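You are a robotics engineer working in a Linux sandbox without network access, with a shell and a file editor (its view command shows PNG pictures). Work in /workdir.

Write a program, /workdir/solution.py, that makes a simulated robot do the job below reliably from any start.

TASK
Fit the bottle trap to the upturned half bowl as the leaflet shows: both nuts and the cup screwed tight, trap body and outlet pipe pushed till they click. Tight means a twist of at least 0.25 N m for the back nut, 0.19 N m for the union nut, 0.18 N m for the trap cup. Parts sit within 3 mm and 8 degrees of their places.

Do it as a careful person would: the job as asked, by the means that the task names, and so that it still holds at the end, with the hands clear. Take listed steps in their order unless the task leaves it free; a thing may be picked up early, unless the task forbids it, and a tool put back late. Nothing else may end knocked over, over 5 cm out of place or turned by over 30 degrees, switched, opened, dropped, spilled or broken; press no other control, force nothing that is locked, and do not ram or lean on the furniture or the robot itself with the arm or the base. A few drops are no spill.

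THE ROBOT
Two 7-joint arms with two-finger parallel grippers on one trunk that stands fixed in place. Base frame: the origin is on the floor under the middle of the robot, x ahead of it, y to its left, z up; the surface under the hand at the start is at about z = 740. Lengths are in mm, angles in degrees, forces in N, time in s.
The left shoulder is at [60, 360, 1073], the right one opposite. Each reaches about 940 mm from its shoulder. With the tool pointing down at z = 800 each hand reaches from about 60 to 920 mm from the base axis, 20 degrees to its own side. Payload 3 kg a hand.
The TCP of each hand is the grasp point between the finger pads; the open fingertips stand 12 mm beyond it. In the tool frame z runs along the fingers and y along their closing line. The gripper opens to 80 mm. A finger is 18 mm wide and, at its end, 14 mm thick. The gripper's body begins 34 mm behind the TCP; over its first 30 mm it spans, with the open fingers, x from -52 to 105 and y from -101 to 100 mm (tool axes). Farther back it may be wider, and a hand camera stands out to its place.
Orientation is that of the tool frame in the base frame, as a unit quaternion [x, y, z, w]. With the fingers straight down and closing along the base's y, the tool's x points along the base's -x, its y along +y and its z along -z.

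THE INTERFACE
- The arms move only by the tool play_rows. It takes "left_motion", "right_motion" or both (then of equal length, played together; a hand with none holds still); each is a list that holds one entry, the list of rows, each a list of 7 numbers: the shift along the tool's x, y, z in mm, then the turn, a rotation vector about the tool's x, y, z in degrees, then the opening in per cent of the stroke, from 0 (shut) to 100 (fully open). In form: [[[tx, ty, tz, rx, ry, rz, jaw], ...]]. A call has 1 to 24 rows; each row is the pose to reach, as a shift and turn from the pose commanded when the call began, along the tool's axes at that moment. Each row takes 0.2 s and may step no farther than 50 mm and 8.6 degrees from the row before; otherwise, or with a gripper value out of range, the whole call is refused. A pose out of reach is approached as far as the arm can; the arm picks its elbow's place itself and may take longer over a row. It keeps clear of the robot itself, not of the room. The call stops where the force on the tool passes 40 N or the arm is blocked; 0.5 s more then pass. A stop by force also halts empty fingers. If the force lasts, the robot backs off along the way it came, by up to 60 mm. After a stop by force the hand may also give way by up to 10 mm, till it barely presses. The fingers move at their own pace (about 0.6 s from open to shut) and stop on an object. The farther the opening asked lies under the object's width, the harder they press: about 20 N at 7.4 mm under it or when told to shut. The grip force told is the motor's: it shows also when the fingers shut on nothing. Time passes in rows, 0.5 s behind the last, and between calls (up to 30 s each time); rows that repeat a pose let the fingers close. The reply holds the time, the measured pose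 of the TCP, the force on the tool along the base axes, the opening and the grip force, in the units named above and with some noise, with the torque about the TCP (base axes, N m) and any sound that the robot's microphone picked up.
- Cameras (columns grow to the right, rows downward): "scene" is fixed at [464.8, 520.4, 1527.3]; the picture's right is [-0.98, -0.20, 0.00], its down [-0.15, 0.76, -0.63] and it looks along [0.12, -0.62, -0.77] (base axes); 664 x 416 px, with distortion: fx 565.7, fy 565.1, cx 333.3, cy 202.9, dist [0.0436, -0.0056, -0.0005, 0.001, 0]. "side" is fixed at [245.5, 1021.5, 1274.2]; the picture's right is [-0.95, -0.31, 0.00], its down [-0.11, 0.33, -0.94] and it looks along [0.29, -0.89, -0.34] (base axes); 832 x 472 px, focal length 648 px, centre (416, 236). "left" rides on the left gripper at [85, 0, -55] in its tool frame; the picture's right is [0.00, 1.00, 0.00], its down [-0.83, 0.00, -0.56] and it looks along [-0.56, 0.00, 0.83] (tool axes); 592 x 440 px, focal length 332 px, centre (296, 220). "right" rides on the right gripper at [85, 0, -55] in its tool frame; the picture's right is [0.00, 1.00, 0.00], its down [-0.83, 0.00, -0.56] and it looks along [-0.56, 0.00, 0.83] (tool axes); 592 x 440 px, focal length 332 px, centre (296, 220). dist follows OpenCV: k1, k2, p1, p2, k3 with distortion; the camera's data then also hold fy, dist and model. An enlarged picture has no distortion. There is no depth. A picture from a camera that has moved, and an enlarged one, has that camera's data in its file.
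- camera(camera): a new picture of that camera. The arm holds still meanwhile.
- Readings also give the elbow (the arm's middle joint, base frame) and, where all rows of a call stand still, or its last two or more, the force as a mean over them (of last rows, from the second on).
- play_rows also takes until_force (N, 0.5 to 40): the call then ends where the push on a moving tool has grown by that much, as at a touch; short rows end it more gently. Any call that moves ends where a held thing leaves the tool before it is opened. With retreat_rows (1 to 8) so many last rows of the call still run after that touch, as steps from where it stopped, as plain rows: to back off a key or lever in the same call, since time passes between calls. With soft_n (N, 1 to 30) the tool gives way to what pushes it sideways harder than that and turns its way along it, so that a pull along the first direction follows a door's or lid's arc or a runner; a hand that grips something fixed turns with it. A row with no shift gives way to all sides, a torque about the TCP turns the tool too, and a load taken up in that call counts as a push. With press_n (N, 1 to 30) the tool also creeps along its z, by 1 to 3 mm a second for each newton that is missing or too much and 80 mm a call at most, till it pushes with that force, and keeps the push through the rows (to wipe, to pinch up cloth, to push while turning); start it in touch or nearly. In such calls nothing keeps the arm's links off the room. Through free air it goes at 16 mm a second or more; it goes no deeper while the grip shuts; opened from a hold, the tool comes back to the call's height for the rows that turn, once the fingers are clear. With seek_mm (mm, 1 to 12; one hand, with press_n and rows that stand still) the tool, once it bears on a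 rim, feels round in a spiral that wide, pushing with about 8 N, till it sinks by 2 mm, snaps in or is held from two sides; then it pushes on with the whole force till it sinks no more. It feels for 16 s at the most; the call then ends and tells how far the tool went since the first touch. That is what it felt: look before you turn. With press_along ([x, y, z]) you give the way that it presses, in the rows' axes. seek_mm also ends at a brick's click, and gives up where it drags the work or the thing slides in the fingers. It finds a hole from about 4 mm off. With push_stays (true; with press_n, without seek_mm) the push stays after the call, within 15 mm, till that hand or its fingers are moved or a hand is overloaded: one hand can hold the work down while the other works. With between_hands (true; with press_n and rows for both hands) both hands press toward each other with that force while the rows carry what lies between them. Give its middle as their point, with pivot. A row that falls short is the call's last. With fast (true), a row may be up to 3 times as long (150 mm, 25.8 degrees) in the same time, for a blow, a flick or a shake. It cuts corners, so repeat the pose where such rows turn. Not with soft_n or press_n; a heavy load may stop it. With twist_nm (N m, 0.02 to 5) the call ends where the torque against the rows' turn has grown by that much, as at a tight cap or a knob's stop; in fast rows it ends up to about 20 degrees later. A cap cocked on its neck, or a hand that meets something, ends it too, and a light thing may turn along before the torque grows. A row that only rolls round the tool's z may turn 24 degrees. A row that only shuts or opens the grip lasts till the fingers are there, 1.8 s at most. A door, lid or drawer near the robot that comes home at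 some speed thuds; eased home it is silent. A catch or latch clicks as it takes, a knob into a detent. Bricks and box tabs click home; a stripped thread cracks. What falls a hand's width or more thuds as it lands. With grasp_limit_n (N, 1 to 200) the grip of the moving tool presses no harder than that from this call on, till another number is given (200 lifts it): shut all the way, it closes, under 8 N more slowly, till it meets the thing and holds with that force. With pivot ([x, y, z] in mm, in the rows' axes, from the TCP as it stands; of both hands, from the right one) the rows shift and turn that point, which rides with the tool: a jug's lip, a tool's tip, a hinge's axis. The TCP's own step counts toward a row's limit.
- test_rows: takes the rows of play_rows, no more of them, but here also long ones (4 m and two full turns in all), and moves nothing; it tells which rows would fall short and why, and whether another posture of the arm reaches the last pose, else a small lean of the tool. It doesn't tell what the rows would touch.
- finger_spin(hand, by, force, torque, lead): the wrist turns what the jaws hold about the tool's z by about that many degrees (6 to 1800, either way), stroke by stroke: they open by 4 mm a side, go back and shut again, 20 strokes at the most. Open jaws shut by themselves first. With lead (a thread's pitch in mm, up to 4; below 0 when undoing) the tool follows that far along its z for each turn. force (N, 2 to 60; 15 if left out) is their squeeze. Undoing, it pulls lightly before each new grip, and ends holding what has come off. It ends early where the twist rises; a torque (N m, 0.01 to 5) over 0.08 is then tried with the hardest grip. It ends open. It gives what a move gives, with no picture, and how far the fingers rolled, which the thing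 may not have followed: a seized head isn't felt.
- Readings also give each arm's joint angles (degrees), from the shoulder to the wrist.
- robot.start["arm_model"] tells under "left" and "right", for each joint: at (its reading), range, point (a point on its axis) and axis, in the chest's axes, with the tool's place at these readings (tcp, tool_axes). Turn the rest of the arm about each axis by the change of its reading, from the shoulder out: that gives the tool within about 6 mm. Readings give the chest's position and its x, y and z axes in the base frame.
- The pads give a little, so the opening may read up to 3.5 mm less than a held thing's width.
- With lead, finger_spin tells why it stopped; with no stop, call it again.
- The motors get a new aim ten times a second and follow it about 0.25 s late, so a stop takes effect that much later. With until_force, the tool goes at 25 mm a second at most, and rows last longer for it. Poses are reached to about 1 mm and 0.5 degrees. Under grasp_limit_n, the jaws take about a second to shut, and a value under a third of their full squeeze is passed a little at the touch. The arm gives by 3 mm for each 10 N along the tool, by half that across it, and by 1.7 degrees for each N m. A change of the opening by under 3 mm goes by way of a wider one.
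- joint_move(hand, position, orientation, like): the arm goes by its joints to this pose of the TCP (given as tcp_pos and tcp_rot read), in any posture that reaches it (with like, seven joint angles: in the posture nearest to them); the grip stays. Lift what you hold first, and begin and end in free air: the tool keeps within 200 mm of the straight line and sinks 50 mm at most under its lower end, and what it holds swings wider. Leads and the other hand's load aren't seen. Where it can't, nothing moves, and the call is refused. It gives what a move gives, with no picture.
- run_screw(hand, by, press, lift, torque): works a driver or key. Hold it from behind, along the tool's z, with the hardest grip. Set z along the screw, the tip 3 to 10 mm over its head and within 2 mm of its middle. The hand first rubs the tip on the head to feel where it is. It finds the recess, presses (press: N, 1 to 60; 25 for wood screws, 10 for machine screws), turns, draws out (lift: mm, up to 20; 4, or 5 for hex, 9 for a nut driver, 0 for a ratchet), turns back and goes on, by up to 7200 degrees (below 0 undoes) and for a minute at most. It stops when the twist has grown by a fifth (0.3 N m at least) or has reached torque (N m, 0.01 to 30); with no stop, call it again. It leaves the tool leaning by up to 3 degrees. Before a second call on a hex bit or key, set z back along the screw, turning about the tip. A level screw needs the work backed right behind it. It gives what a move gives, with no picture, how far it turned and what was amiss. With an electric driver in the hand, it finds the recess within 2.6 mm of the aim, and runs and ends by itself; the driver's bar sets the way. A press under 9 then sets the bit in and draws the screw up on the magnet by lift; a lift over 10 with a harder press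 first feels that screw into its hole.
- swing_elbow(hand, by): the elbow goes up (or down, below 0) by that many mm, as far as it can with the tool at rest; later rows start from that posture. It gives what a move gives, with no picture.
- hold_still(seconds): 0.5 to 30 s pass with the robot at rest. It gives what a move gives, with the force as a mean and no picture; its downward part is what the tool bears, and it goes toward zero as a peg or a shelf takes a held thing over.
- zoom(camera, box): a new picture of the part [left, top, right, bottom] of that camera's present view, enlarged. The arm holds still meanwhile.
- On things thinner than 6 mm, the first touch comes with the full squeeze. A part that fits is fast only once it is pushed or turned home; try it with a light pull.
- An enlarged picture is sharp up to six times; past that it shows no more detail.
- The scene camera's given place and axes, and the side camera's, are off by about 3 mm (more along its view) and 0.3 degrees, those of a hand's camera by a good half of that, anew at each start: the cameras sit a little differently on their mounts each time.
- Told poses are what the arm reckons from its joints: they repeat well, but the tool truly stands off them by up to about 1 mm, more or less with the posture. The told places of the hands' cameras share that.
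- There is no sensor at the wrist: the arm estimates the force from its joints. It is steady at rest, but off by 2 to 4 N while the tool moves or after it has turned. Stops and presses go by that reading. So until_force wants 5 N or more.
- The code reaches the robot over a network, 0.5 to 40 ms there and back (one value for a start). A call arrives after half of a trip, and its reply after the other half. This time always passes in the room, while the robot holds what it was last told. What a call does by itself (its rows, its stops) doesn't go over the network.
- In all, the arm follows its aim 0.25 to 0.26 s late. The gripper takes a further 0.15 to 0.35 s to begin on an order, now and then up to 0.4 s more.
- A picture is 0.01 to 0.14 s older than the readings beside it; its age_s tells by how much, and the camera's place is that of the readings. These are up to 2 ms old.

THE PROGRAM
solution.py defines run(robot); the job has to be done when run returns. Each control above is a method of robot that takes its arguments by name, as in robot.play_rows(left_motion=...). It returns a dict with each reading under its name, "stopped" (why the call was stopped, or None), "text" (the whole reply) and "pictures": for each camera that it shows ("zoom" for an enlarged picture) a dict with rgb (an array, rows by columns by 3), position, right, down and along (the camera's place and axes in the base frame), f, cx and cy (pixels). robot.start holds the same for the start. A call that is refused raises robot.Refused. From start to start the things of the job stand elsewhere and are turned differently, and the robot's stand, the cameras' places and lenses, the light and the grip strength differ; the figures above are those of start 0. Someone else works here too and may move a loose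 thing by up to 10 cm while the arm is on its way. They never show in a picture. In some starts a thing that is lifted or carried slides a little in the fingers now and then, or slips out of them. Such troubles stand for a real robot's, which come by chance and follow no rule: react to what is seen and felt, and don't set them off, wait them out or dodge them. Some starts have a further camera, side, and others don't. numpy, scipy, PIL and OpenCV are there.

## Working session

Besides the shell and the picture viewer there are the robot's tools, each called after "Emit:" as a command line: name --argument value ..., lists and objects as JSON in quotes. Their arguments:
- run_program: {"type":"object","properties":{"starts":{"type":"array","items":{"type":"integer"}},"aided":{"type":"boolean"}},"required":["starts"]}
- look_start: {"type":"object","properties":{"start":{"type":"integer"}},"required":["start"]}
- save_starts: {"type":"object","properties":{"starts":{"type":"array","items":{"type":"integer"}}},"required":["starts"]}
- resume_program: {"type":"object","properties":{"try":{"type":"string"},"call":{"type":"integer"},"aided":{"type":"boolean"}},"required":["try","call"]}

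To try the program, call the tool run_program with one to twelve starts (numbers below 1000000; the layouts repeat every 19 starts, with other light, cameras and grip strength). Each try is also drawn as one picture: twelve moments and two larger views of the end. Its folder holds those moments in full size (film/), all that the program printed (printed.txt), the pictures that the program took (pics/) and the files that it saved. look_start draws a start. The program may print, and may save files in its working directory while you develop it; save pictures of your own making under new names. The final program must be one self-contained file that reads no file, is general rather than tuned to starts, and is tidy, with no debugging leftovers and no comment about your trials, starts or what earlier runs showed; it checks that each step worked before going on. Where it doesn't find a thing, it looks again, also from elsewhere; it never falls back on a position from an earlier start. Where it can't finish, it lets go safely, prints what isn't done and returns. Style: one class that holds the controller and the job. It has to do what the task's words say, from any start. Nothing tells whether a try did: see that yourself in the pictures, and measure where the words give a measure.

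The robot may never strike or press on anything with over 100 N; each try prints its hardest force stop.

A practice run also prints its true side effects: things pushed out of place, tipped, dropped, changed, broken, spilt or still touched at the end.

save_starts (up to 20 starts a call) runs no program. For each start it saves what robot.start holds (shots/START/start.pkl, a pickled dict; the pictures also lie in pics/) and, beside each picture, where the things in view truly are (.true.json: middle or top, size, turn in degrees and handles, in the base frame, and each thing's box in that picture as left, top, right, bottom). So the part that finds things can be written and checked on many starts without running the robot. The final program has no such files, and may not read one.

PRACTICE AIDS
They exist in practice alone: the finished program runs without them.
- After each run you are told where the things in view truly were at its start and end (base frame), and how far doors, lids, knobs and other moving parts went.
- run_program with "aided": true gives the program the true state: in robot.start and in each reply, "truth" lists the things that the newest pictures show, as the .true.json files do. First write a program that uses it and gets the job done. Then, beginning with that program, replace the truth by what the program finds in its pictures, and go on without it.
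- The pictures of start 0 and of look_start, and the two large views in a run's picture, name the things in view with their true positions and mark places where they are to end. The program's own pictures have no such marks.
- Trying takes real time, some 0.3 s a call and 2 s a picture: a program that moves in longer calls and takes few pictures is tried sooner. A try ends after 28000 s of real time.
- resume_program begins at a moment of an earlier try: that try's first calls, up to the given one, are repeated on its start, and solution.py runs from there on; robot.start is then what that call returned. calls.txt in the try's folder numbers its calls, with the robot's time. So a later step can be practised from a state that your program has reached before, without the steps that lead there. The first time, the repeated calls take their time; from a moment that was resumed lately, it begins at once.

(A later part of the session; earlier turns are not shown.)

View /tmp/m.png

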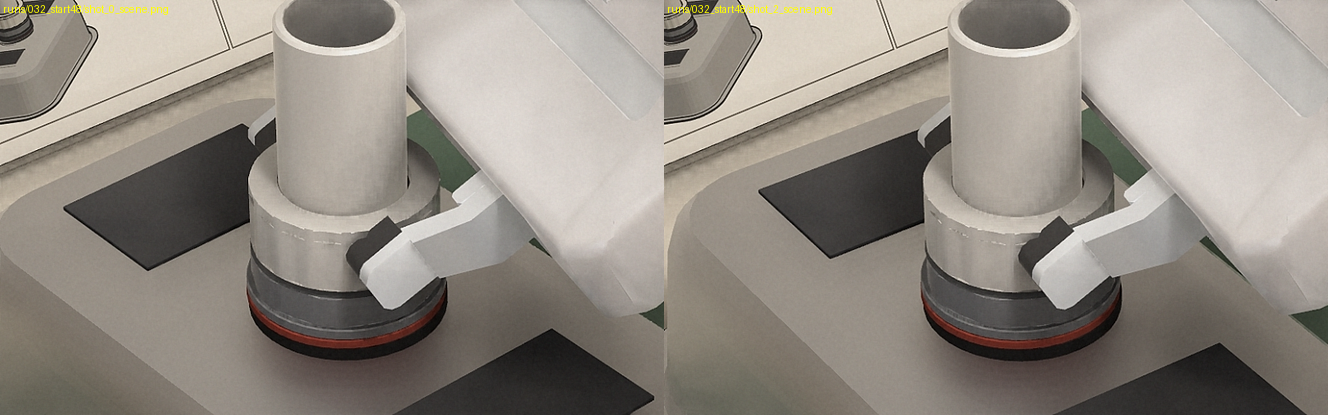

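```bash
cd /workdir; wc -l dev/m1.py dev/m2.py dev/debug.py dev/exp4.py; cat dev/m1.py
```

```text
  487 dev/m1.py
  782 dev/m2.py
  101 dev/debug.py
   50 dev/exp4.py
 1420 total
"""Fits the bottle trap to the upturned half bowl, in the order of its leaflet.

The hand cameras survey the table. Parts are found and measured by fitting the edges of their
drawn shapes to the pictures; everything else goes into a height map that the hands keep clear of.
Lengths are in mm and angles in degrees. A part's pose is the middle of its foot and its axes.
"""
import functools
import itertools

import cv2
import numpy as np
from scipy import ndimage
from scipy.optimize import least_squares
from scipy.spatial.transform import Rotation

UP = np.array([0.0, 0.0, 1.0])
LEVEL = np.eye(3)
TABLE = 740.0
REST_TOP = TABLE + 9
BOWL_TOP = TABLE + 70
AREA = np.array([[280.0, -640.0], [1120.0, 520.0]])
CELL = 4.0


# ---------------------------------------------------------------- the kit

def ring(inner, outer, height):
    return (inner, 0), (outer, 0), (outer, height), (inner, height)


def tube(inner, outer, height):
    return (inner, 0), (outer - .8, 0), (outer, .8), (outer, height - .8), (outer - .8, height), (inner, height)


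def torus(radius, half):
    return tuple((radius + half * np.cos(a), half + half * np.sin(a)) for a in np.radians(np.arange(-75, 285, 30)))


def kit_part(outline, colour, seat, width=0, tips=0, onto=None, drop=0.0, socket=None):
    """A turned part, drawn as an outline of (radius, height) corners.

    colour: its share of white in red, green and blue. seat: the height of its foot over the bowl's
    top when fitted. width, tips: its width between the fingers, and the fingertips' height over its
    foot. onto: the part that it is aimed at. drop: how far over its seat it is let go.
    """
    pieces = [(0, 0, outline)] + ([(SOCKET_OFFSET, 0, socket)] if socket else [])
    return dict(pieces=pieces, colour=np.array(colour), seat=seat, width=width, tips=tips, onto=onto, drop=drop,
                height=max(z for _, z in outline), radius=max(r for r, _ in outline))


SOCKET_OFFSET = 57
WASTE, RUBBER, FIBRE, BACK_NUT, SEAL = 'waste', 'rubber washer', 'fibre washer', 'back nut', 'flanged seal'
TAILPIECE, UNION_NUT, BODY, CUP_SEAL = 'tailpiece', 'union nut', 'trap body', 'cup seal'
DIP_TUBE, CUP, OUTLET = 'dip tube', 'trap cup', 'outlet pipe'
WHITE, BLACK = (.9, .92, .92), (.24, .25, .25)
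PARTS = {
    WASTE: kit_part(((19, 0), (23.5, 0), (23.5, 35.1), (22.6, 36), (19.9, 36), (19, 35.1)), (.63, .65, .65), 0),
    RUBBER: kit_part(ring(24, 30, 5), BLACK, 0, 60, -2.5, WASTE, 4.5),
    FIBRE: kit_part(ring(24, 30, 3), (.79, .39, .32), 5, 60, -2.5, WASTE, 4.5),
    BACK_NUT: kit_part(((23.9, 0), (30, 0), (30, 3), (28.4, 3), (28.4, 14), (23.9, 14)), (.74, .79, .83), 8, 57, 3.5, WASTE, 10),
    SEAL: kit_part(((13, 0), (17.7, 0), (18.5, .8), (18.5, 9), (22.4, 9), (22.4, 11), (15.5, 11), (15.5, 16),
                    (14.6, 16.9), (13, 16.9)), (.36, .6, .96), 27, 45, 7, WASTE, 2.5),
    TAILPIECE: kit_part(((16, 0), (22.4, 0), (22.4, 2), (19, 2), (19, 61.2), (18.2, 62), (16, 62)),
                        WHITE, 38, 38, 40, SEAL, .5),
    UNION_NUT: kit_part(((24, 0), (28.1, 0), (28.1, 21.2), (19.5, 21.2), (19.5, 17.8), (24, 17.8)),
                        (1.05, 1.07, 1.07), 24, 56, 11, TAILPIECE, 23),
    BODY: kit_part(((19.4, 0), (24.2, 0), (24.2, 25), (28.5, 25), (28.5, 62.3), (25.1, 62.3), (25.1, 74.7),
                    (21.9, 74.7), (21.9, 60.3), (24, 60.3), (24, 30), (19.4, 24)), WHITE, 76.2, 57, 45, TAILPIECE,
                   socket=((0, 24), (10, 26), (16, 32), (18.7, 38), (19.2, 57), (19.2, 73), (17.2, 73),
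                           (16.35, 72.2), (16.35, 57), (0, 57))),
    CUP_SEAL: kit_part(torus(26.8, 1.55), (.35, .58, .37), 138.5, 57, -2.5, BODY, 4),
    DIP_TUBE: kit_part(tube(15, 18, 68), (.55, .58, .6), 100, 36, 56, BODY, .5),
    CUP: kit_part(((25.7, 0), (29.2, 0), (29.2, 14), (28.4, 14), (28.4, 40.2), (27.3, 44), (0, 47), (0, 43),
                   (25.7, 40)), (1.15, 1.18, 1.18), 141.5, 57, 28, BODY, 7),
    OUTLET: kit_part(tube(13.5, 16, 75), BLACK, 133, 32, 55, BODY),
}
ORDER = [name for name in PARTS if name != WASTE]
RINGS = (RUBBER, FIBRE, CUP_SEAL)
PADS = [np.array([(-36, s * 52, .5), (36, s * 52, .5), (36, s * 96, .5), (-36, s * 96, .5)]) for s in (-1, 1)]


def model_of(name):
    """What is drawn for a part: its pieces, what else may hide them, and flat marks."""
    return dict(pieces=PARTS[name]['pieces'], blockers=[], marks=PADS if name == WASTE else [])


def middles(name, pos, rot):
    """The middles of the ends of a part's pieces."""
    return [pos + rot @ [x0, 0, z] for x0, _, _ in PARTS[name]['pieces'] for z in (0, PARTS[name]['height'])]


# ---------------------------------------------------------------- geometry

def turn(axis, degrees):
    return Rotation.from_euler(axis, degrees, degrees=True).as_matrix()


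def heading(vector):
    return np.degrees(np.arctan2(vector[1], vector[0]))


def tilt(rot):
    return np.degrees(np.arccos(np.clip(rot[2, 2], -1, 1)))


def wrap(degrees, period=360):
    return (degrees + period / 2) % period - period / 2


def grid(*axes):
    return np.stack(np.meshgrid(*axes, indexing='ij'), -1).reshape(-1, len(axes)).astype(float)


def around(span, step):
    return np.arange(-int(span / step), int(span / step) + 1) * step


def circle(radius, count):
    a = np.linspace(0, 2 * np.pi, count, endpoint=False)
    return radius * np.stack([np.cos(a), np.sin(a), 0 * a], 1)


@functools.lru_cache(maxsize=None)
def section(outline, cell=.25):
    """The inside of an outline, on a grid over radius and height."""
    corners = np.array(outline, float)
    r, z = (np.indices((corners.max(0) / cell).astype(int) + 2) + .5) * cell
    inside = np.zeros(r.shape, bool)
    for a, b in zip(corners, np.roll(corners, -1, 0)):
        if a[1] != b[1]:
            inside ^= ((a[1] > z) != (b[1] > z)) & (r < a[0] + (z - a[1]) * (b[0] - a[0]) / (b[1] - a[1]))
    return inside


def hidden(points, eye, pieces, cell=.25):
    """Which of the points the pieces hide from the eye."""
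    ray = eye - points
    ray /= np.linalg.norm(ray, axis=1, keepdims=True)
    out = np.zeros(len(points), bool)
    for x0, z0, outline in pieces:
        inside = section(outline)
        radius, height = np.array(inside.shape) * cell
        size = np.hypot(radius, height / 2)
        t = (([x0, 0, z0 + height / 2] - points) * ray).sum(1)[:, None] + np.arange(-size, size, .8)
        q = points[:, None] + np.maximum(t, .6)[..., None] * ray[:, None]
        i = np.minimum(np.hypot(q[..., 0] - x0, q[..., 1]) / cell, inside.shape[0] - 1).astype(int)
        j = np.floor((q[..., 2] - z0) / cell).astype(int)
        out |= (inside[i, np.clip(j, 0, inside.shape[1] - 1)] & (j >= 0)).any(1)
    return out


def sides(outline):
    """An outline's corners, the sides that leave them, and the sides' outward normals."""
    corners = np.array(outline, float)
    along = np.roll(corners, -1, 0) - corners
    return corners, along, along[:, ::-1] * [1, -1] / np.linalg.norm(along, axis=1, keepdims=True)


def visible_edges(model, eye, spacing=1.5):
    """Points, tangents and weights of the model's edges as seen from the eye, in the model's frame."""
    rows = []

    def add(points, tangents, normals, weights):
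        rows.append(np.hstack([points, np.broadcast_to(tangents, points.shape), np.broadcast_to(normals, points.shape),
                               np.broadcast_to(weights, len(points))[:, None]]))

    def add_line(a, b, normal):
        length = np.linalg.norm(b - a)
        add(np.linspace(a, b, int(length / spacing) + 2)[1:-1], (b - a) / length, normal, 1.0)

    for x0, z0, outline in model['pieces']:
        origin = np.array([x0, 0, z0], float)
        e = eye - origin
        corners, along, normals = sides(outline)
        for (r, z), side, before, after in zip(corners, along, np.roll(normals, 1, 0), normals):
            if r > 1:
                out = circle(1, int(2 * np.pi * r / spacing))
                faces = [n[0] * (out @ e - r) + n[1] * (e[2] - z) > 0 for n in (before, after)]
                convex = before[0] * after[1] - before[1] * after[0] > 0
                bend = before @ after
                crease = 0 if bend > .8 else .3 if bend > .3 else 1 if convex else .4
                n = (before + after) / np.linalg.norm(before + after)
                add(origin + r * out + z * UP, np.cross(UP, out), n[0] * out + n[1] * UP,
                    np.where(faces[0] != faces[1], 1.0 * convex, faces[0] * crease))
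            if after[0] > .3 and np.linalg.norm(side) > 4:
                cosine = (r - after[1] / after[0] * (e[2] - z)) / max(np.hypot(e[0], e[1]), 1e-6)
                for sign in (-1, 1) if abs(cosine) < 1 else ():
                    a = np.arctan2(e[1], e[0]) + sign * np.arccos(cosine)
                    lift = np.array([[np.cos(a), np.sin(a), 0], UP])
                    add_line(origin + [r, z] @ lift, origin + ([r, z] + side) @ lift, after @ lift)
    for mark in model['marks']:
        for a, b in zip(mark, np.roll(mark, -1, 0)):
            add_line(a, b, UP)
    rows = np.concatenate(rows)
    rows = rows[(rows[:, 9] > 0) & (rows[:, 2] > model.get('above', -np.inf))]
    rows = rows[~hidden(rows[:, :3] + .35 * rows[:, 6:9], eye, model['pieces'] + model['blockers'])]
    return rows[:, :3], rows[:, 3:6], rows[:, 9]


def surface(pieces, spacing=3.0):
    """Points just outside the pieces' faces, and their normals."""
    points, normals = [], []
    for x0, z0, outline in pieces:
        for corner, side, n in zip(*sides(outline)):
            count = int(np.linalg.norm(side) / spacing) + 1
            for r, z in corner + side * (np.arange(count)[:, None] + .5) / count + .4 * n:
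                out = circle(1, int(2 * np.pi * abs(r) / spacing) + 1)
                points.append([x0, 0, z0 + z] + r * out)
                normals.append(n[0] * out + n[1] * UP)
    return np.concatenate(points), np.concatenate(normals)


# ---------------------------------------------------------------- pictures

def make_view(picture):
    """A picture with its camera, its gradients and a mask of the pixels that may be used."""
    tone = cv2.GaussianBlur(np.sqrt(picture['rgb'].astype(np.float32) + 8), (0, 0), 1.1)
    gx, gy = cv2.Sobel(tone, -1, 1, 0, scale=1 / 8), cv2.Sobel(tone, -1, 0, 1, scale=1 / 8)
    free = np.zeros(tone.shape[:2], np.float32)
    free[3:-3, 3:-3] = 1
    axes = Rotation.from_matrix(np.stack([picture['right'], picture['down'], picture['along']], 1)).as_matrix()
    return dict(rgb=picture['rgb'], tone=tone, gx=gx, gy=gy, free=free, flows={},
                noise=max(float(np.median(np.sqrt((gx ** 2 + gy ** 2).sum(2)))), .02),
                eye=np.array(picture['position'], float), axes=axes, f=picture['f'],
                centre=np.array([picture['cx'], picture['cy']]) - .5)


def project(view, points):
    q = (points - view['eye']) @ view['axes']
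    return q[..., :2] / np.maximum(q[..., 2:], 1) * view['f'] + view['centre']


def sample(image, pixels):
    """The image's values at any array of (column, row) places; nought outside."""
    flat = pixels.reshape(-1, 2).astype(np.float32)
    padded = np.pad(flat, ((0, -len(flat) % 1000 or 1000), (0, 0))).reshape(-1, 1000, 2)
    values = cv2.remap(image, padded, None, cv2.INTER_LINEAR).reshape(-1, *image.shape[2:])
    return values[:len(flat)].reshape(*pixels.shape[:-1], *image.shape[2:])


def is_free(view, points):
    return sample(view['free'], project(view, points)) > .99


def lay_flat(view, image, origin, row_step, column_step, shape):
    """The image as it falls on a grid in space."""
    lens = np.array([[view['f'], 0, view['centre'][0]], [0, view['f'], view['centre'][1]], [0, 0, 1]])
    warp = lens @ view['axes'].T @ np.stack([column_step, row_step, origin - view['eye']], 1)
    return cv2.warpPerspective(image, warp, (int(shape[1]), int(shape[0])),
                               flags=cv2.INTER_LINEAR | cv2.WARP_INVERSE_MAP)


def edge_field(gx, gy, free, noise, window):
    """Edge directions as doubled angles, with each clear edge counting about one."""
    total = np.ones((1, 3), np.float32)
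    a, b = cv2.transform(gx * gx - gy * gy, total), cv2.transform(2 * gx * gy, total)
    size = cv2.magnitude(a, b)
    weight = (size >= .5 * cv2.dilate(size, np.ones((window, window)))) * free / (size + (4 * noise) ** 2)
    return np.dstack([a * weight, b * weight]).astype(np.float32)


def doubled(tangents):
    a = 2 * np.arctan2(tangents[..., 0], -tangents[..., 1])
    return np.stack([np.cos(a), np.sin(a)], -1)


def match(model, views, pos, rot, shifts, blur=.6):
    """How well the model's edges lie on the pictures' edges after each of the shifts."""
    score, total = np.zeros(len(shifts)), 1e-9
    for view in views:
        points, tangents, weights = visible_edges(model, rot.T @ (view['eye'] - pos), 3.0)
        points = pos + points @ rot.T
        wanted = doubled(project(view, points + .1 * tangents @ rot.T) - project(view, points)) * weights[:, None]
        spread = round(max(.7, blur * view['f'] / np.linalg.norm(pos - view['eye'])), 1)
        if spread not in view['flows']:
            field = edge_field(view['gx'], view['gy'], view['free'], view['noise'], 5)
            view['flows'][spread] = cv2.GaussianBlur(field, (0, 0), spread)
        score += (sample(view['flows'][spread], project(view, points + shifts[:, None])) * wanted).sum((1, 2))
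        total += weights.sum()
    return score / total


def nearest_edges(view, pixels, normals, reach):
    """For each pixel, the distance along its normal to the likeliest edge, and that edge's strength."""
    steps = around(np.ceil(reach) + 1, .5)
    line = pixels[:, None] + steps[:, None] * normals[:, None]
    gx, gy = sample(view['gx'], line), sample(view['gy'], line)
    nx, ny = normals[:, None, :1], normals[:, None, 1:]
    slope, across = np.linalg.norm(gx * nx + gy * ny, axis=2), np.linalg.norm(gx * ny - gy * nx, axis=2)
    mid = slope[:, 1:-1]
    peak = (mid >= slope[:, :-2]) & (mid > slope[:, 2:]) & (mid > 2 * across[:, 1:-1]) & (mid > 2 * view['noise'])
    strength = peak * mid / (mid + 5 * view['noise'])
    i, k = np.arange(len(pixels)), np.argmax(strength * np.exp(-.5 * (steps[1:-1] / reach) ** 2), 1)
    a, b, c = slope[i, k], slope[i, k + 1], slope[i, k + 2]
    return steps[k + 1] + .25 * np.clip((a - c) / np.minimum(a - 2 * b + c, -1e-9), -1, 1), strength[i, k]


def fit(model, views, pos, rot, freedom, frame=LEVEL, windows=(1.5, 1, .8, .5, .35, .35)):
    """Refines a pose. freedom: how far it may shift along and turn about the frame's axes.

    The score is the share of the model's edges that the pictures confirm.
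    """
    pos0, rot0 = pos, rot
    both = np.kron(np.eye(2), frame)
    prior = both @ np.diag(np.maximum(np.r_[freedom[:3], np.radians(freedom[3:])], 1e-5) ** -2) @ both.T
    for stage, window in enumerate(windows):
        if stage in (0, 2):
            edges = [visible_edges(model, rot.T @ (view['eye'] - pos)) for view in views]
        slopes, gaps, trusts, confirmed, total = [], [], [], 0, 0
        for view, (points, tangents, weights) in zip(views, edges):
            seen = is_free(view, pos + points @ rot.T)
            if seen.sum() < 15:
                continue
            arms, weights = points[seen] @ rot.T, weights[seen]
            pixels = project(view, pos + arms)
            normals = (project(view, pos + arms + .1 * tangents[seen] @ rot.T) - pixels)[:, ::-1] * [-1, 1]
            normals /= np.linalg.norm(normals, axis=1, keepdims=True) + 1e-12
            scale = view['f'] / np.linalg.norm(pos + arms - view['eye'], axis=1).mean()
            gap, strength = nearest_edges(view, pixels, normals, max(window * scale, 1.5))
            slope = np.stack([((project(view, pos + arms + .1 * d) - pixels) * normals).sum(1) for d in LEVEL], 1)
            slopes.append(np.hstack([slope, np.cross(arms, slope)]) / (.1 * scale))
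            gaps.append(gap / scale)
            trusts.append(weights * strength)
            confirmed += weights[(strength > 0) & (abs(gap) < max(.3 * scale, 1.2))].sum()
            total += weights.sum()
        if not total:
            return dict(pos=pos0, rot=rot0, score=0.0, seen=0.0)
        slopes, gaps, trusts = map(np.concatenate, (slopes, gaps, trusts))
        moved = np.r_[pos - pos0, Rotation.from_matrix(rot @ rot0.T).as_rotvec()]
        step = np.zeros(6)
        for _ in range(5):
            w = trusts / (1 + ((gaps - slopes @ step) / (.4 * window)) ** 2) ** 2 / .4 ** 2
            step = np.linalg.solve(slopes.T @ (w[:, None] * slopes) + prior, slopes.T @ (w * gaps) - prior @ moved)
        pos, rot = pos + step[:3], Rotation.from_rotvec(step[3:]).as_matrix() @ rot
    return dict(pos=pos, rot=rot, score=confirmed / total, seen=total / sum(e[2].sum() for e in edges))


def locate(model, view, pos, rot, span, freedom):
    """Finds a model within span of where it is thought to stand."""
    shifts = grid(around(span, .6), around(span, .6), [0])
    return fit(model, [view], pos + shifts[match(model, [view], pos, rot, shifts).argmax()], rot, freedom)


def in_fingers(name, view, pos, rot, tcp, axes):
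    """Finds a held part, which may have slid along the pads and tipped about the line between them."""
    model, freedom = model_of(name), [2, .7, 2, 3 if name in RINGS else .7, 4, 2 * (name == BODY)]
    best = fit(model, [view], pos, rot, freedom, axes)
    if best['score'] > .8:
        return best
    shifts, tried = grid(around(12, .75), [0], around(12, .75)) @ axes.T, []
    for angle in around(30, 3):
        tip = Rotation.from_rotvec(axes[:, 1] * angle, True).as_matrix()
        start = tcp + tip @ (pos - tcp)
        scores = match(model, [view], start, tip @ rot, shifts)
        tried.append((scores.max(), start + shifts[scores.argmax()], tip @ rot))
    starts = [(pos + axes[:, 2] * slide, rot) for slide in (-2, 2)]
    for start in starts + [start for _, *start in sorted(tried, key=lambda t: -t[0])[:4]]:
        found = fit(model, [view], *start, freedom, axes)
        best = found if found['score'] > best['score'] + .04 else best
    return best


def colour_of(name, views, pos, rot):
    """The colour of a part's brighter faces, as a share of white."""
    pieces = PARTS[name]['pieces']
    points, normals = surface(pieces)
    colours = [np.zeros((0, 3))]
    for view in views:
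        eye = rot.T @ (view['eye'] - pos)
        facing = points[((eye - points) * normals).sum(1) > .3 * np.linalg.norm(eye)]
        facing = pos + facing[~hidden(facing, eye, pieces)] @ rot.T
        colours.append(sample(view['rgb'], project(view, facing[is_free(view, facing)])) / view['white'])
    colours = np.concatenate(colours)
    if len(colours) < 20:
        return np.zeros(3)
    order = np.argsort(colours.sum(1))
    return np.median(colours[order[int(.4 * len(order)):]], 0)


def likeness(name, colour):
    """One for the part's own colour, falling to nought for another hue or brightness."""
    off = np.log((colour + .1) / (PARTS[name]['colour'] + .1))
    return float(np.exp(-.5 * (off.mean() / .55) ** 2 - .5 * (np.linalg.norm(off - off.mean()) / .25) ** 2))


def edge_plan(views, box, cell=1.0):
    """A function that gives, for a height, the edges on which the views agree, as seen from above."""
    @functools.lru_cache(maxsize=None)
    def at(z):
        total, count = 0, .7
        for view in views:
            tone, free = (lay_flat(view, view[key], np.r_[box[0], z], *cell * LEVEL[:2], (box[1] - box[0]) / cell)
                          for key in ('tone', 'free'))
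            free = cv2.erode(free, np.ones((3, 3)))
            gx, gy = cv2.Sobel(tone, -1, 0, 1, scale=1 / 8), cv2.Sobel(tone, -1, 1, 0, scale=1 / 8)
            total, count = total + edge_field(gx, gy, free, view['noise'], 3), count + free
        return cv2.GaussianBlur(total / count[..., None], (0, 0), .7)
    return lambda z: at(2 * round(z / 2))


def upright_places(name, plan, box, floor, cell=1.0, count=6):
    """The poses at which the rims of the part, standing on that floor, fit the plan best."""
    def rims(model, lowest):
        points, tangents, weights = visible_edges(model, 1e4 * UP, .7)
        keep = (weights > .9) & (points[:, 2] > lowest)
        return [(z, points[keep & (points[:, 2] == z), :2] / cell, tangents[keep & (points[:, 2] == z), :2])
                for z in np.unique(points[keep, 2])]

    model, top, n = model_of(name), PARTS[name]['height'], int(32 / cell)
    main, score = rims(dict(model, pieces=model['pieces'][:1], marks=[]), top - 7), 0
    for z, points, tangents in main:
        kernel = np.zeros((2 * n + 1, 2 * n + 1, 2), np.float32)
        np.add.at(kernel, tuple(np.round(points + n).astype(int).T), doubled(tangents))
        score = score + sum(cv2.filter2D(plan(floor + z)[..., c], -1, kernel[..., c]) for c in (0, 1))
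    peaks = np.argwhere(score == cv2.dilate(score, np.ones((9, 9))))
    peaks = peaks[np.argsort(-score[tuple(peaks.T)])][:100]
    yaws = np.arange(-180, 180, 2.0) if name in (WASTE, BODY) else [0.0]
    whole, table = rims(model, 0 if name == WASTE else top - 7), []
    for yaw in yaws:
        spin = turn('z', yaw)[:2, :2].T
        table.append(np.hstack([(sample(plan(floor + z), (peaks[:, None] + points[::2] @ spin)[..., ::-1])
                                 * doubled(tangents[::2] @ spin)).sum(2) for z, points, tangents in whole]).mean(1))
    return [(np.r_[box[0] + peaks[i] * cell, floor], turn('z', yaws[np.argmax(table, 0)[i]]), np.max(table, 0)[i])
            for i in np.argsort(-np.max(table, 0))[:count]]


def judge(name, views, pos, rot, freedom):
    """Fits the part in the nearest views that show it; the score also weighs its colour."""
    probe = pos + (circle(PARTS[name]['radius'], 12) + UP * PARTS[name]['height']) @ rot.T
    showing = [view for view in views if is_free(view, probe).mean() > .6]
    showing = sorted(showing, key=lambda view: np.linalg.norm(view['eye'] - pos))[:4]
    found = fit(model_of(name), showing, pos, rot, freedom, windows=(2.5, 1.5, 1, .8, .6))
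    found['score'] *= likeness(name, colour_of(name, showing, found['pos'], found['rot']))
    return found


def standing(name, views, plan, box, floors, cell=1.0):
    """The places where the part may be standing upright, each with its merit, the best first."""
    places = []
    for floor in floors:
        for pos, rot, rims in upright_places(name, plan, box, floor, cell):
            found = judge(name, views, pos, rot, [3, 3, 1.5 * cell, 0, 0, 3 * (name in (WASTE, BODY))])
            places.append((found['score'] * rims, np.r_[found['pos'][:2], floor], found['rot']))
    return sorted(places, key=lambda place: -place[0])


def rest_heading(plan, box, pos):
    """The way that the rest's rails run under a ring."""
    spots = grid(around(20, 1), around(20, 1))
    spots = spots[np.linalg.norm(spots, axis=1) < 20] + pos[:2] - box[0]
    return heading(sample(plan(REST_TOP - 1), spots[:, ::-1]).sum(0)) / 2 + 90


def stereo_points(a, b, cell=1.25, size=720, span=160):
    """Points in space from two views taken side by side."""
    baseline = np.linalg.norm(b['eye'] - a['eye'])
    right = (b['eye'] - a['eye']) / baseline
    down = np.cross(right, UP) / np.linalg.norm(np.cross(right, UP))
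    sight = a['axes'][:, 2]
    origin = a['eye'] + sight * (TABLE - a['eye'][2]) / sight[2] - (right * (size + span) + down * size) * cell / 2
    where = origin, down * cell, right * cell, (size, size + span)
    first, second = (lay_flat(v, np.clip(v['tone'] * 15, 0, 255).astype(np.uint8), *where) for v in (a, b))
    free_a, free_b = (cv2.erode(lay_flat(v, v['free'], *where), np.ones((7, 7))) > .99 for v in (a, b))
    matcher = cv2.StereoSGBM_create(-8, span, 5, P1=300, P2=2400, disp12MaxDiff=1, preFilterCap=15, uniquenessRatio=15,
                                    speckleWindowSize=80, speckleRange=1, mode=cv2.STEREO_SGBM_MODE_SGBM_3WAY)
    shift = matcher.compute(first, second) / 16
    texture = abs(cv2.Sobel(first, cv2.CV_32F, 1, 0, scale=1 / 8)).max(2)
    i, j = np.nonzero(free_a & (shift > -8) & (texture > 30 * a['noise']))
    both = free_b[i, np.clip(np.round(j - shift[i, j]).astype(int), 0, size + span - 1)]
    i, j = i[both], j[both]
    flat, apart = origin + (np.outer(i, down) + np.outer(j, right)) * cell, shift[i, j, None] * cell
    return flat + (a['eye'] - flat) * apart / (apart + baseline)


def height_map(views):
    """The heights over AREA on which at least two pairs of views agree."""
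    shape = (*((AREA[1] - AREA[0]) / CELL).astype(int), 70)
    votes, hits = np.zeros(shape, np.uint8), np.zeros(shape, bool)
    for a, b in itertools.combinations(views, 2):
        if a['hand'] == b['hand'] and 40 < np.linalg.norm(a['eye'] - b['eye']) < 225:
            cells = np.floor((stereo_points(a, b) - [*AREA[0], TABLE - CELL / 2]) / CELL).astype(int)
            hit = np.zeros(shape, bool)
            hit[tuple(cells[((cells >= 0) & (cells < shape)).all(1)].T)] = True
            hits |= hit
            votes += ndimage.binary_dilation(hit)
    return (TABLE + CELL * ((hits & (votes >= 2)) * np.arange(shape[2])).max(2)).astype(np.float32)
```

```bash
cd /workdir; cat dev/debug.py dev/exp4.py dev/build.sh dev/resume.py dev/lg.sh dev/strokes.sh; ls; ls runs 2>/dev/null | tail -30
```

```text
# ======== DEBUG HOOKS
import pickle, time, traceback, sys
from PIL import Image
np.set_printoptions(suppress=True, precision=2, linewidth=220)
_LOG = open('log.txt', 'w'); _Q = open('joints.txt', 'w'); _S = {}; _N = [0, 0]
TN = {WASTE: 'upturned half bowl', TAILPIECE: 'flanged tailpiece'}
def log(*a):
    s = _S.get('s'); print(f"[{_N[1]} {s.reading['time'] if s else 0}]", *a, file=_LOG, flush=True)
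def short(x):
    if isinstance(x, dict): return '{' + ' '.join(f'{k}={short(v)}' for k, v in x.items() if k in ('pos', 'score', 'seen', 'name')) + '}'
    if isinstance(x, np.ndarray): return str(x) if x.size < 10 and x.ndim == 1 else 'arr'
    if isinstance(x, (float, np.floating)): return f'{x:.2f}'
    if isinstance(x, (tuple, list)): return '(' + ' '.join(map(short, x[:6])) + ')'
    return str(x)
_TRUTH = {}
class _Robot:
    def __init__(s, r): s._r = r; s.start = r.start; s.Refused = r.Refused
    def __getattr__(s, k):
        f = getattr(s._r, k)
        def g(**kw):
            r = f(**kw); _N[1] += 1
            for t in r.get('truth', []) or []: _TRUTH[t['name']] = t
            if k in ('play_rows', 'joint_move', 'swing_elbow'):
                h = kw.get('hand') or ('left' if 'left_motion' in kw else 'right')
                print(_N[1], k, h, *r[h + '_tcp_pos'], *r[h + '_tcp_rot'], *r[h + '_joint angles'], *r[h + '_elbow'], file=_Q, flush=True)
            if k == 'test_rows' and 'fall short' in r['text']: log('  test_rows', r['text'][:200])
            if k == 'play_rows':
                extra = [l for l in r['text'].split('\n') if not l.startswith(('left_', 'right_', 'time', 'chest', 'truth')) and 'joints allow' not in l]
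                h = 'left' if 'left_motion' in kw else 'right'; opts = {a: b for a, b in kw.items() if 'motion' not in a and a != 'press_along'}
                if r['stopped'] or extra or opts: log('    call', opts, r[h + '_tcp_pos'], 'F', r[h + '_force'], 'T', r[h + '_wrist_torque'][2], 'w', r[h + '_width'], 'g', r[h + '_gripper_force'], 'q7', r[h + '_joint angles'][6], r['stopped'] or '', str(extra)[:200] if extra else '')
            return r
        return g
def true(*names):
    out = []
    for n in names:
        t = _TRUTH.get(TN.get(n, n))
        if t: out.append(f"{n}: {t['centre'][:2]} z{t['foot_top_z']} yaw {t['yaw']} tilt {t['tilt']}")
    return ' | '.join(out)
def hook(name, after=None):
    f = getattr(TrapFitter, name)
    def g(s, *a, **k):
        _S['s'] = s
        try: r = f(s, *a, **k)
        except Exception as e:
            log('!!', name, short(a), repr(e)); raise
        if after: after(s, a, r)
        else: log(name, short(a), '->', short(r))
        return r
    setattr(TrapFitter, name, g)
_fit = fit
def fit(model, views, pos, rot, freedom, *a, **k):
    r = _fit(model, views, pos, rot, freedom, *a, **k)
    if len(views) == 1 and sys._getframe(1).f_code.co_name != 'judge':
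        who = sys._getframe(1).f_code.co_name
        if who in ('locate', 'in_fingers'): who = sys._getframe(2).f_code.co_name
        v = views[0]; _N[0] += 1
        log(f'  fit{_N[0]} {who}', r['pos'], 'axis', np.degrees(r['rot'][:2, 2]), f"yaw {heading(r['rot'][:, 0]):.1f} score {r['score']:.2f} seen {r['seen']:.2f}")
        P, T, W = visible_edges(model, r['rot'].T @ (v['eye'] - r['pos'])); X = r['pos'] + P @ r['rot'].T
        im = (v['rgb'] * (.6 + .4 * v['free'][..., None])).astype(np.uint8)
        for (x, y), w in zip(project(v, X), W): cv2.circle(im, (int(np.clip(x, -99, 999) * 16), int(np.clip(y, -99, 999) * 16)), 14, (0, 255, 0) if w > .9 else (255, 255, 0), -1, cv2.LINE_AA, 4)
        Image.fromarray(im).rotate(180).save(f'fit_{_N[0]:03d}_{who}.jpg')
        pickle.dump(dict(model=model, view={k: v[k] for k in ('rgb', 'eye', 'axes', 'f', 'centre', 'white')} | dict(free=v['free'] > .99), pos=pos, rot=rot, freedom=freedom, out=r, extra=a), open(f'fit_{_N[0]:03d}.pkl', 'wb'))
    return r
_hm = height_map
def height_map(views):
    pickle.dump([{k: v[k] for k in ('rgb', 'eye', 'axes', 'f', 'centre', 'white', 'hand')} | dict(free=v['free'] > .99) for v in views], open('views.pkl', 'wb'))
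    return _hm(views)
def save_state(s, tag):
    pickle.dump({k: v for k, v in s.__dict__.items() if k not in ('robot', 'reading')}, open(f'state_{_N[1]}_{tag}.pkl'.replace(' ', '_'), 'wb'))
def _survey(s, a, r):
    save_state(s, 'survey')
    for n, (p, R) in s.loose.items(): log('  found', n, p, round(heading(R[:, 0]), 1), '|', true(n))
    log('  bowl', s.bowl[0], heading(s.bowl[1][:, 0]), true(WASTE), 'missing', [n for n in ORDER if n not in s.loose])
hook('survey', _survey)
hook('calibrate', lambda s, a, r: log('calibrate', s.hand, s.mount[s.hand], s.bowl[0]))
hook('grasps', lambda s, a, r: log('grasps', a[0], len(r), short(r[:2])))
hook('pick', lambda s, a, r: log('pick', a[0], s.hand, short(s.pose()), 'held', s.held['pos'], s.held['width'], true(a[0])))
hook('measure_held', lambda s, a, r: log('held', s.held['pos'], s.held['rot'][:, 2]))
hook('height_over_seat', lambda s, a, r: log('over seat', a[0], short(r), 'bowl', s.bowl[0], true(a[0], WASTE)))
hook('search', lambda s, a, r: log('search', a[0], short(s.loose[a[0]]), true(a[0])))
hook('fit_part', lambda s, a, r: (log('DONE', a[0], 'cpu', round(time.process_time())), save_state(s, a[0])))
def _stroke(s, a, r):
    if 'truth' in s.robot.start and (abs(a[2]) < 45 or r[1] > .15):
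        s.robot.camera(camera=s.hand); s.robot.hold_still(seconds=.5)
    log('stroke', short(a), '->', short(r), true(a[0], WASTE, *[BODY] * (a[0] == CUP)))
hook('stroke', _stroke)
hook('measure_bowl', lambda s, a, r: log('measure_bowl', s.bowl[0], round(heading(s.bowl[1][:, 0]), 1), true(WASTE, BODY)))
for _n in ('lower', 'aim', 'insert', 'screw', 'unwind'): hook(_n)
def run(robot):
    s = TrapFitter(_Robot(robot)); _S['s'] = s
    try:
        if 'RESUME' in globals():
            s.__dict__.update(pickle.loads(RESUME)); s.survey = lambda: None
            f = s.fit_part; done = list(s.fitted); s.fit_part = lambda n: None if n in done else f(n)
        s.work()
    except Exception:
        log(traceback.format_exc()); print(traceback.format_exc()[-600:])
    log('END', s.done)
    print('done', len(s.done), 'time', s.reading['time'])

def run(robot):
    s = TrapFitter(_Robot(robot)); _S['s'] = s
    s.__dict__.update(pickle.loads(RESUME))
    def rel():
        s.robot.camera(camera=s.hand)
        return wrap(_TRUTH[UNION_NUT]['yaw'] - _TRUTH[TN[WASTE]]['yaw'])
    def shot(tag):
        s.travel(*spot); s.robot.hold_still(seconds=1)
        v = s.look([s.bowl[0] + 37 * UP], 26); Image.fromarray(v['rgb']).save(f'shot_{tag}.png')
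    yaw = s.pose()[1]
    spot = (s.bowl[0] + 75 * UP + turn('z', yaw) @ [45, 0, 0] + 55 * UP, yaw, 10)
    shot('a')
    top = s.stack_top()
    s.jaw[s.hand] = 65.; s.travel(top + 30 * UP, yaw, 0); s.arrive(top - 10 * UP, yaw, 0, .6); s.set_jaws(0)
    for f in (10, 18, 26): s.press(f)
    s.set_jaws(52); s.rise(60)
    shot('b')
    name = UNION_NUT
    s.pick(name); s.put(name); s.height_over_seat(name)
    s.use('left'); s.height_over_seat(name)
    first, last = s.wrench_range(name, 'left'); entry = (first + last) / 2
    s.jaw['left'] = 84.; s.unwind(); s.travel(s.wrench_pose(name, entry, 70)[0] + 130 * UP, entry, 0)
    s.travel(*s.wrench_pose(name, entry, 70)); s.move(*s.wrench_pose(name, entry), step=15)
    log('start rel', rel())
    down = lambda: [float(x) for x in -s.tcp()[1][2]]
    def grip(yaw):
        s.swing(name, yaw); s.arrive(*s.wrench_pose(name, yaw), .8); s.set_jaws(0)
    def go(yaws, **o):
        s.play([s.wrench_pose(name, y) for y in yaws + yaws[-1:]], **o)
    for k in range(12):
        grip(first); go(list(np.linspace(first, first - 85, 13)[1:]), **(dict(press_n=8, press_along=down()) if k < 2 else {})); s.set_jaws(67)
        s.fitted[name] = 31 - 7 * 85 * (k + 1) / 1200
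    log('after 1020', rel())
    for mode in ('slow', 'fast', 'slow', 'fast'):
        log('=====', mode); out = []
        for k in range(7):
            grip(first - 10); y = first - 10; r0 = rel(); t0 = s.read('wrist_torque')[2]
            for j in range(3):
                if mode == 'slow': go([y + 4, y - 3, y - 10, y - 17, y - 22]); y -= 22
                else: go([y + 4, y - 20, y - 22], fast=True); y -= 22
                t = s.read('wrist_torque')[2] - t0; r = rel(); out.append('%d(%.0f)' % (wrap(r0 - r), 100 * t)); 
                r0 = r
            s.set_jaws(67); out.append('r%d b%d|' % (r0, _TRUTH[TN[WASTE]]['yaw']))
            if sum(abs(int(o.split('(')[0])) for o in out[-4:-1]) < 6: break
        log('RES', ' '.join(out))
        back = []
        for k in range(3):
            a = s.stroke(name, entry - 20, -10 if k == 0 else -60); back.append('%.0f T%.0f r%d' % (a[0], 100 * a[1], rel()))
        log('RES back', back)
#!/bin/bash
cd /workdir
cat dev/m1.py dev/m2.py > dev/main.py
if [ "$1" = final ]; then cp dev/main.py solution.py; else cat dev/main.py dev/debug.py > solution.py; fi
import sys, glob
run, tag = sys.argv[1:3]
f = glob.glob(f'/workdir/runs/{run}*/state_*{tag}*.pkl')[-1]
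open('/workdir/solution.py', 'a').write('\nRESUME = ' + repr(__import__('zlib').compress(open(f, 'rb').read())) + '\nRESUME = __import__("zlib").decompress(RESUME)\n')
print(f)
#!/bin/bash
# lg.sh run pattern
sed -e 's/ *\["[a-z]* joints allow[^"]*"\]//' -e 's/  */ /g' -e 's/ | waste: / |W /' -e 's/ z\[740.0, 846.0\]//' -e 's/\.0\([], ]\)/\1/g' runs/$1*/log.txt | grep -E "$2" | cut -c1-${3:-200}
#!/bin/bash
dev/lg.sh $1 'stroke \(' 190 | grep -v '!!' | sed -E 's/^\[([0-9]+) [0-9.]+\] stroke \((\w+) (\w+) ([-0-9.]+) ([-0-9.]+)\) -> \(([-0-9.]+) ([-0-9.]+)\)[^|]*yaw ([-0-9]+) tilt [0-9]+ \|W[^|]*yaw ([-0-9]+).*/\2\3 \5 \6 \7 \8 \9 \1/' | awk '{ if ($1!=p) {printf "\n%s@%s: ", $1, $7; n=0}; p=$1; if ($2>45 && $4<0.2 && $2-$3<2) {n+=$3} else {if (n) printf "%.0f.. ", n; n=0; r=($5-$6+720+180)%360-180; printf "[%.0f%s %.0f r%s b%s] ", $3, ($2-$3>3 ? "/" int($2) : ""), $4*100, r, $6} }'; echo
__pycache__
dev
pics
runs
shots
solution.py
start0
tab.py
025_start26
025_start27
025_start28
025_start29
025_start30
026_start31
026_start32
026_start33
026_start34
026_start35
026_start36
026_start37
027_start0
028_start0
029_start39
029_start40
029_start41
029_start42
029_start43
029_start44
030_start44
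031_start43
031_start44
031_start45
031_start46
031_start47
031_start48
032_start48
033_start48
034_start48
```

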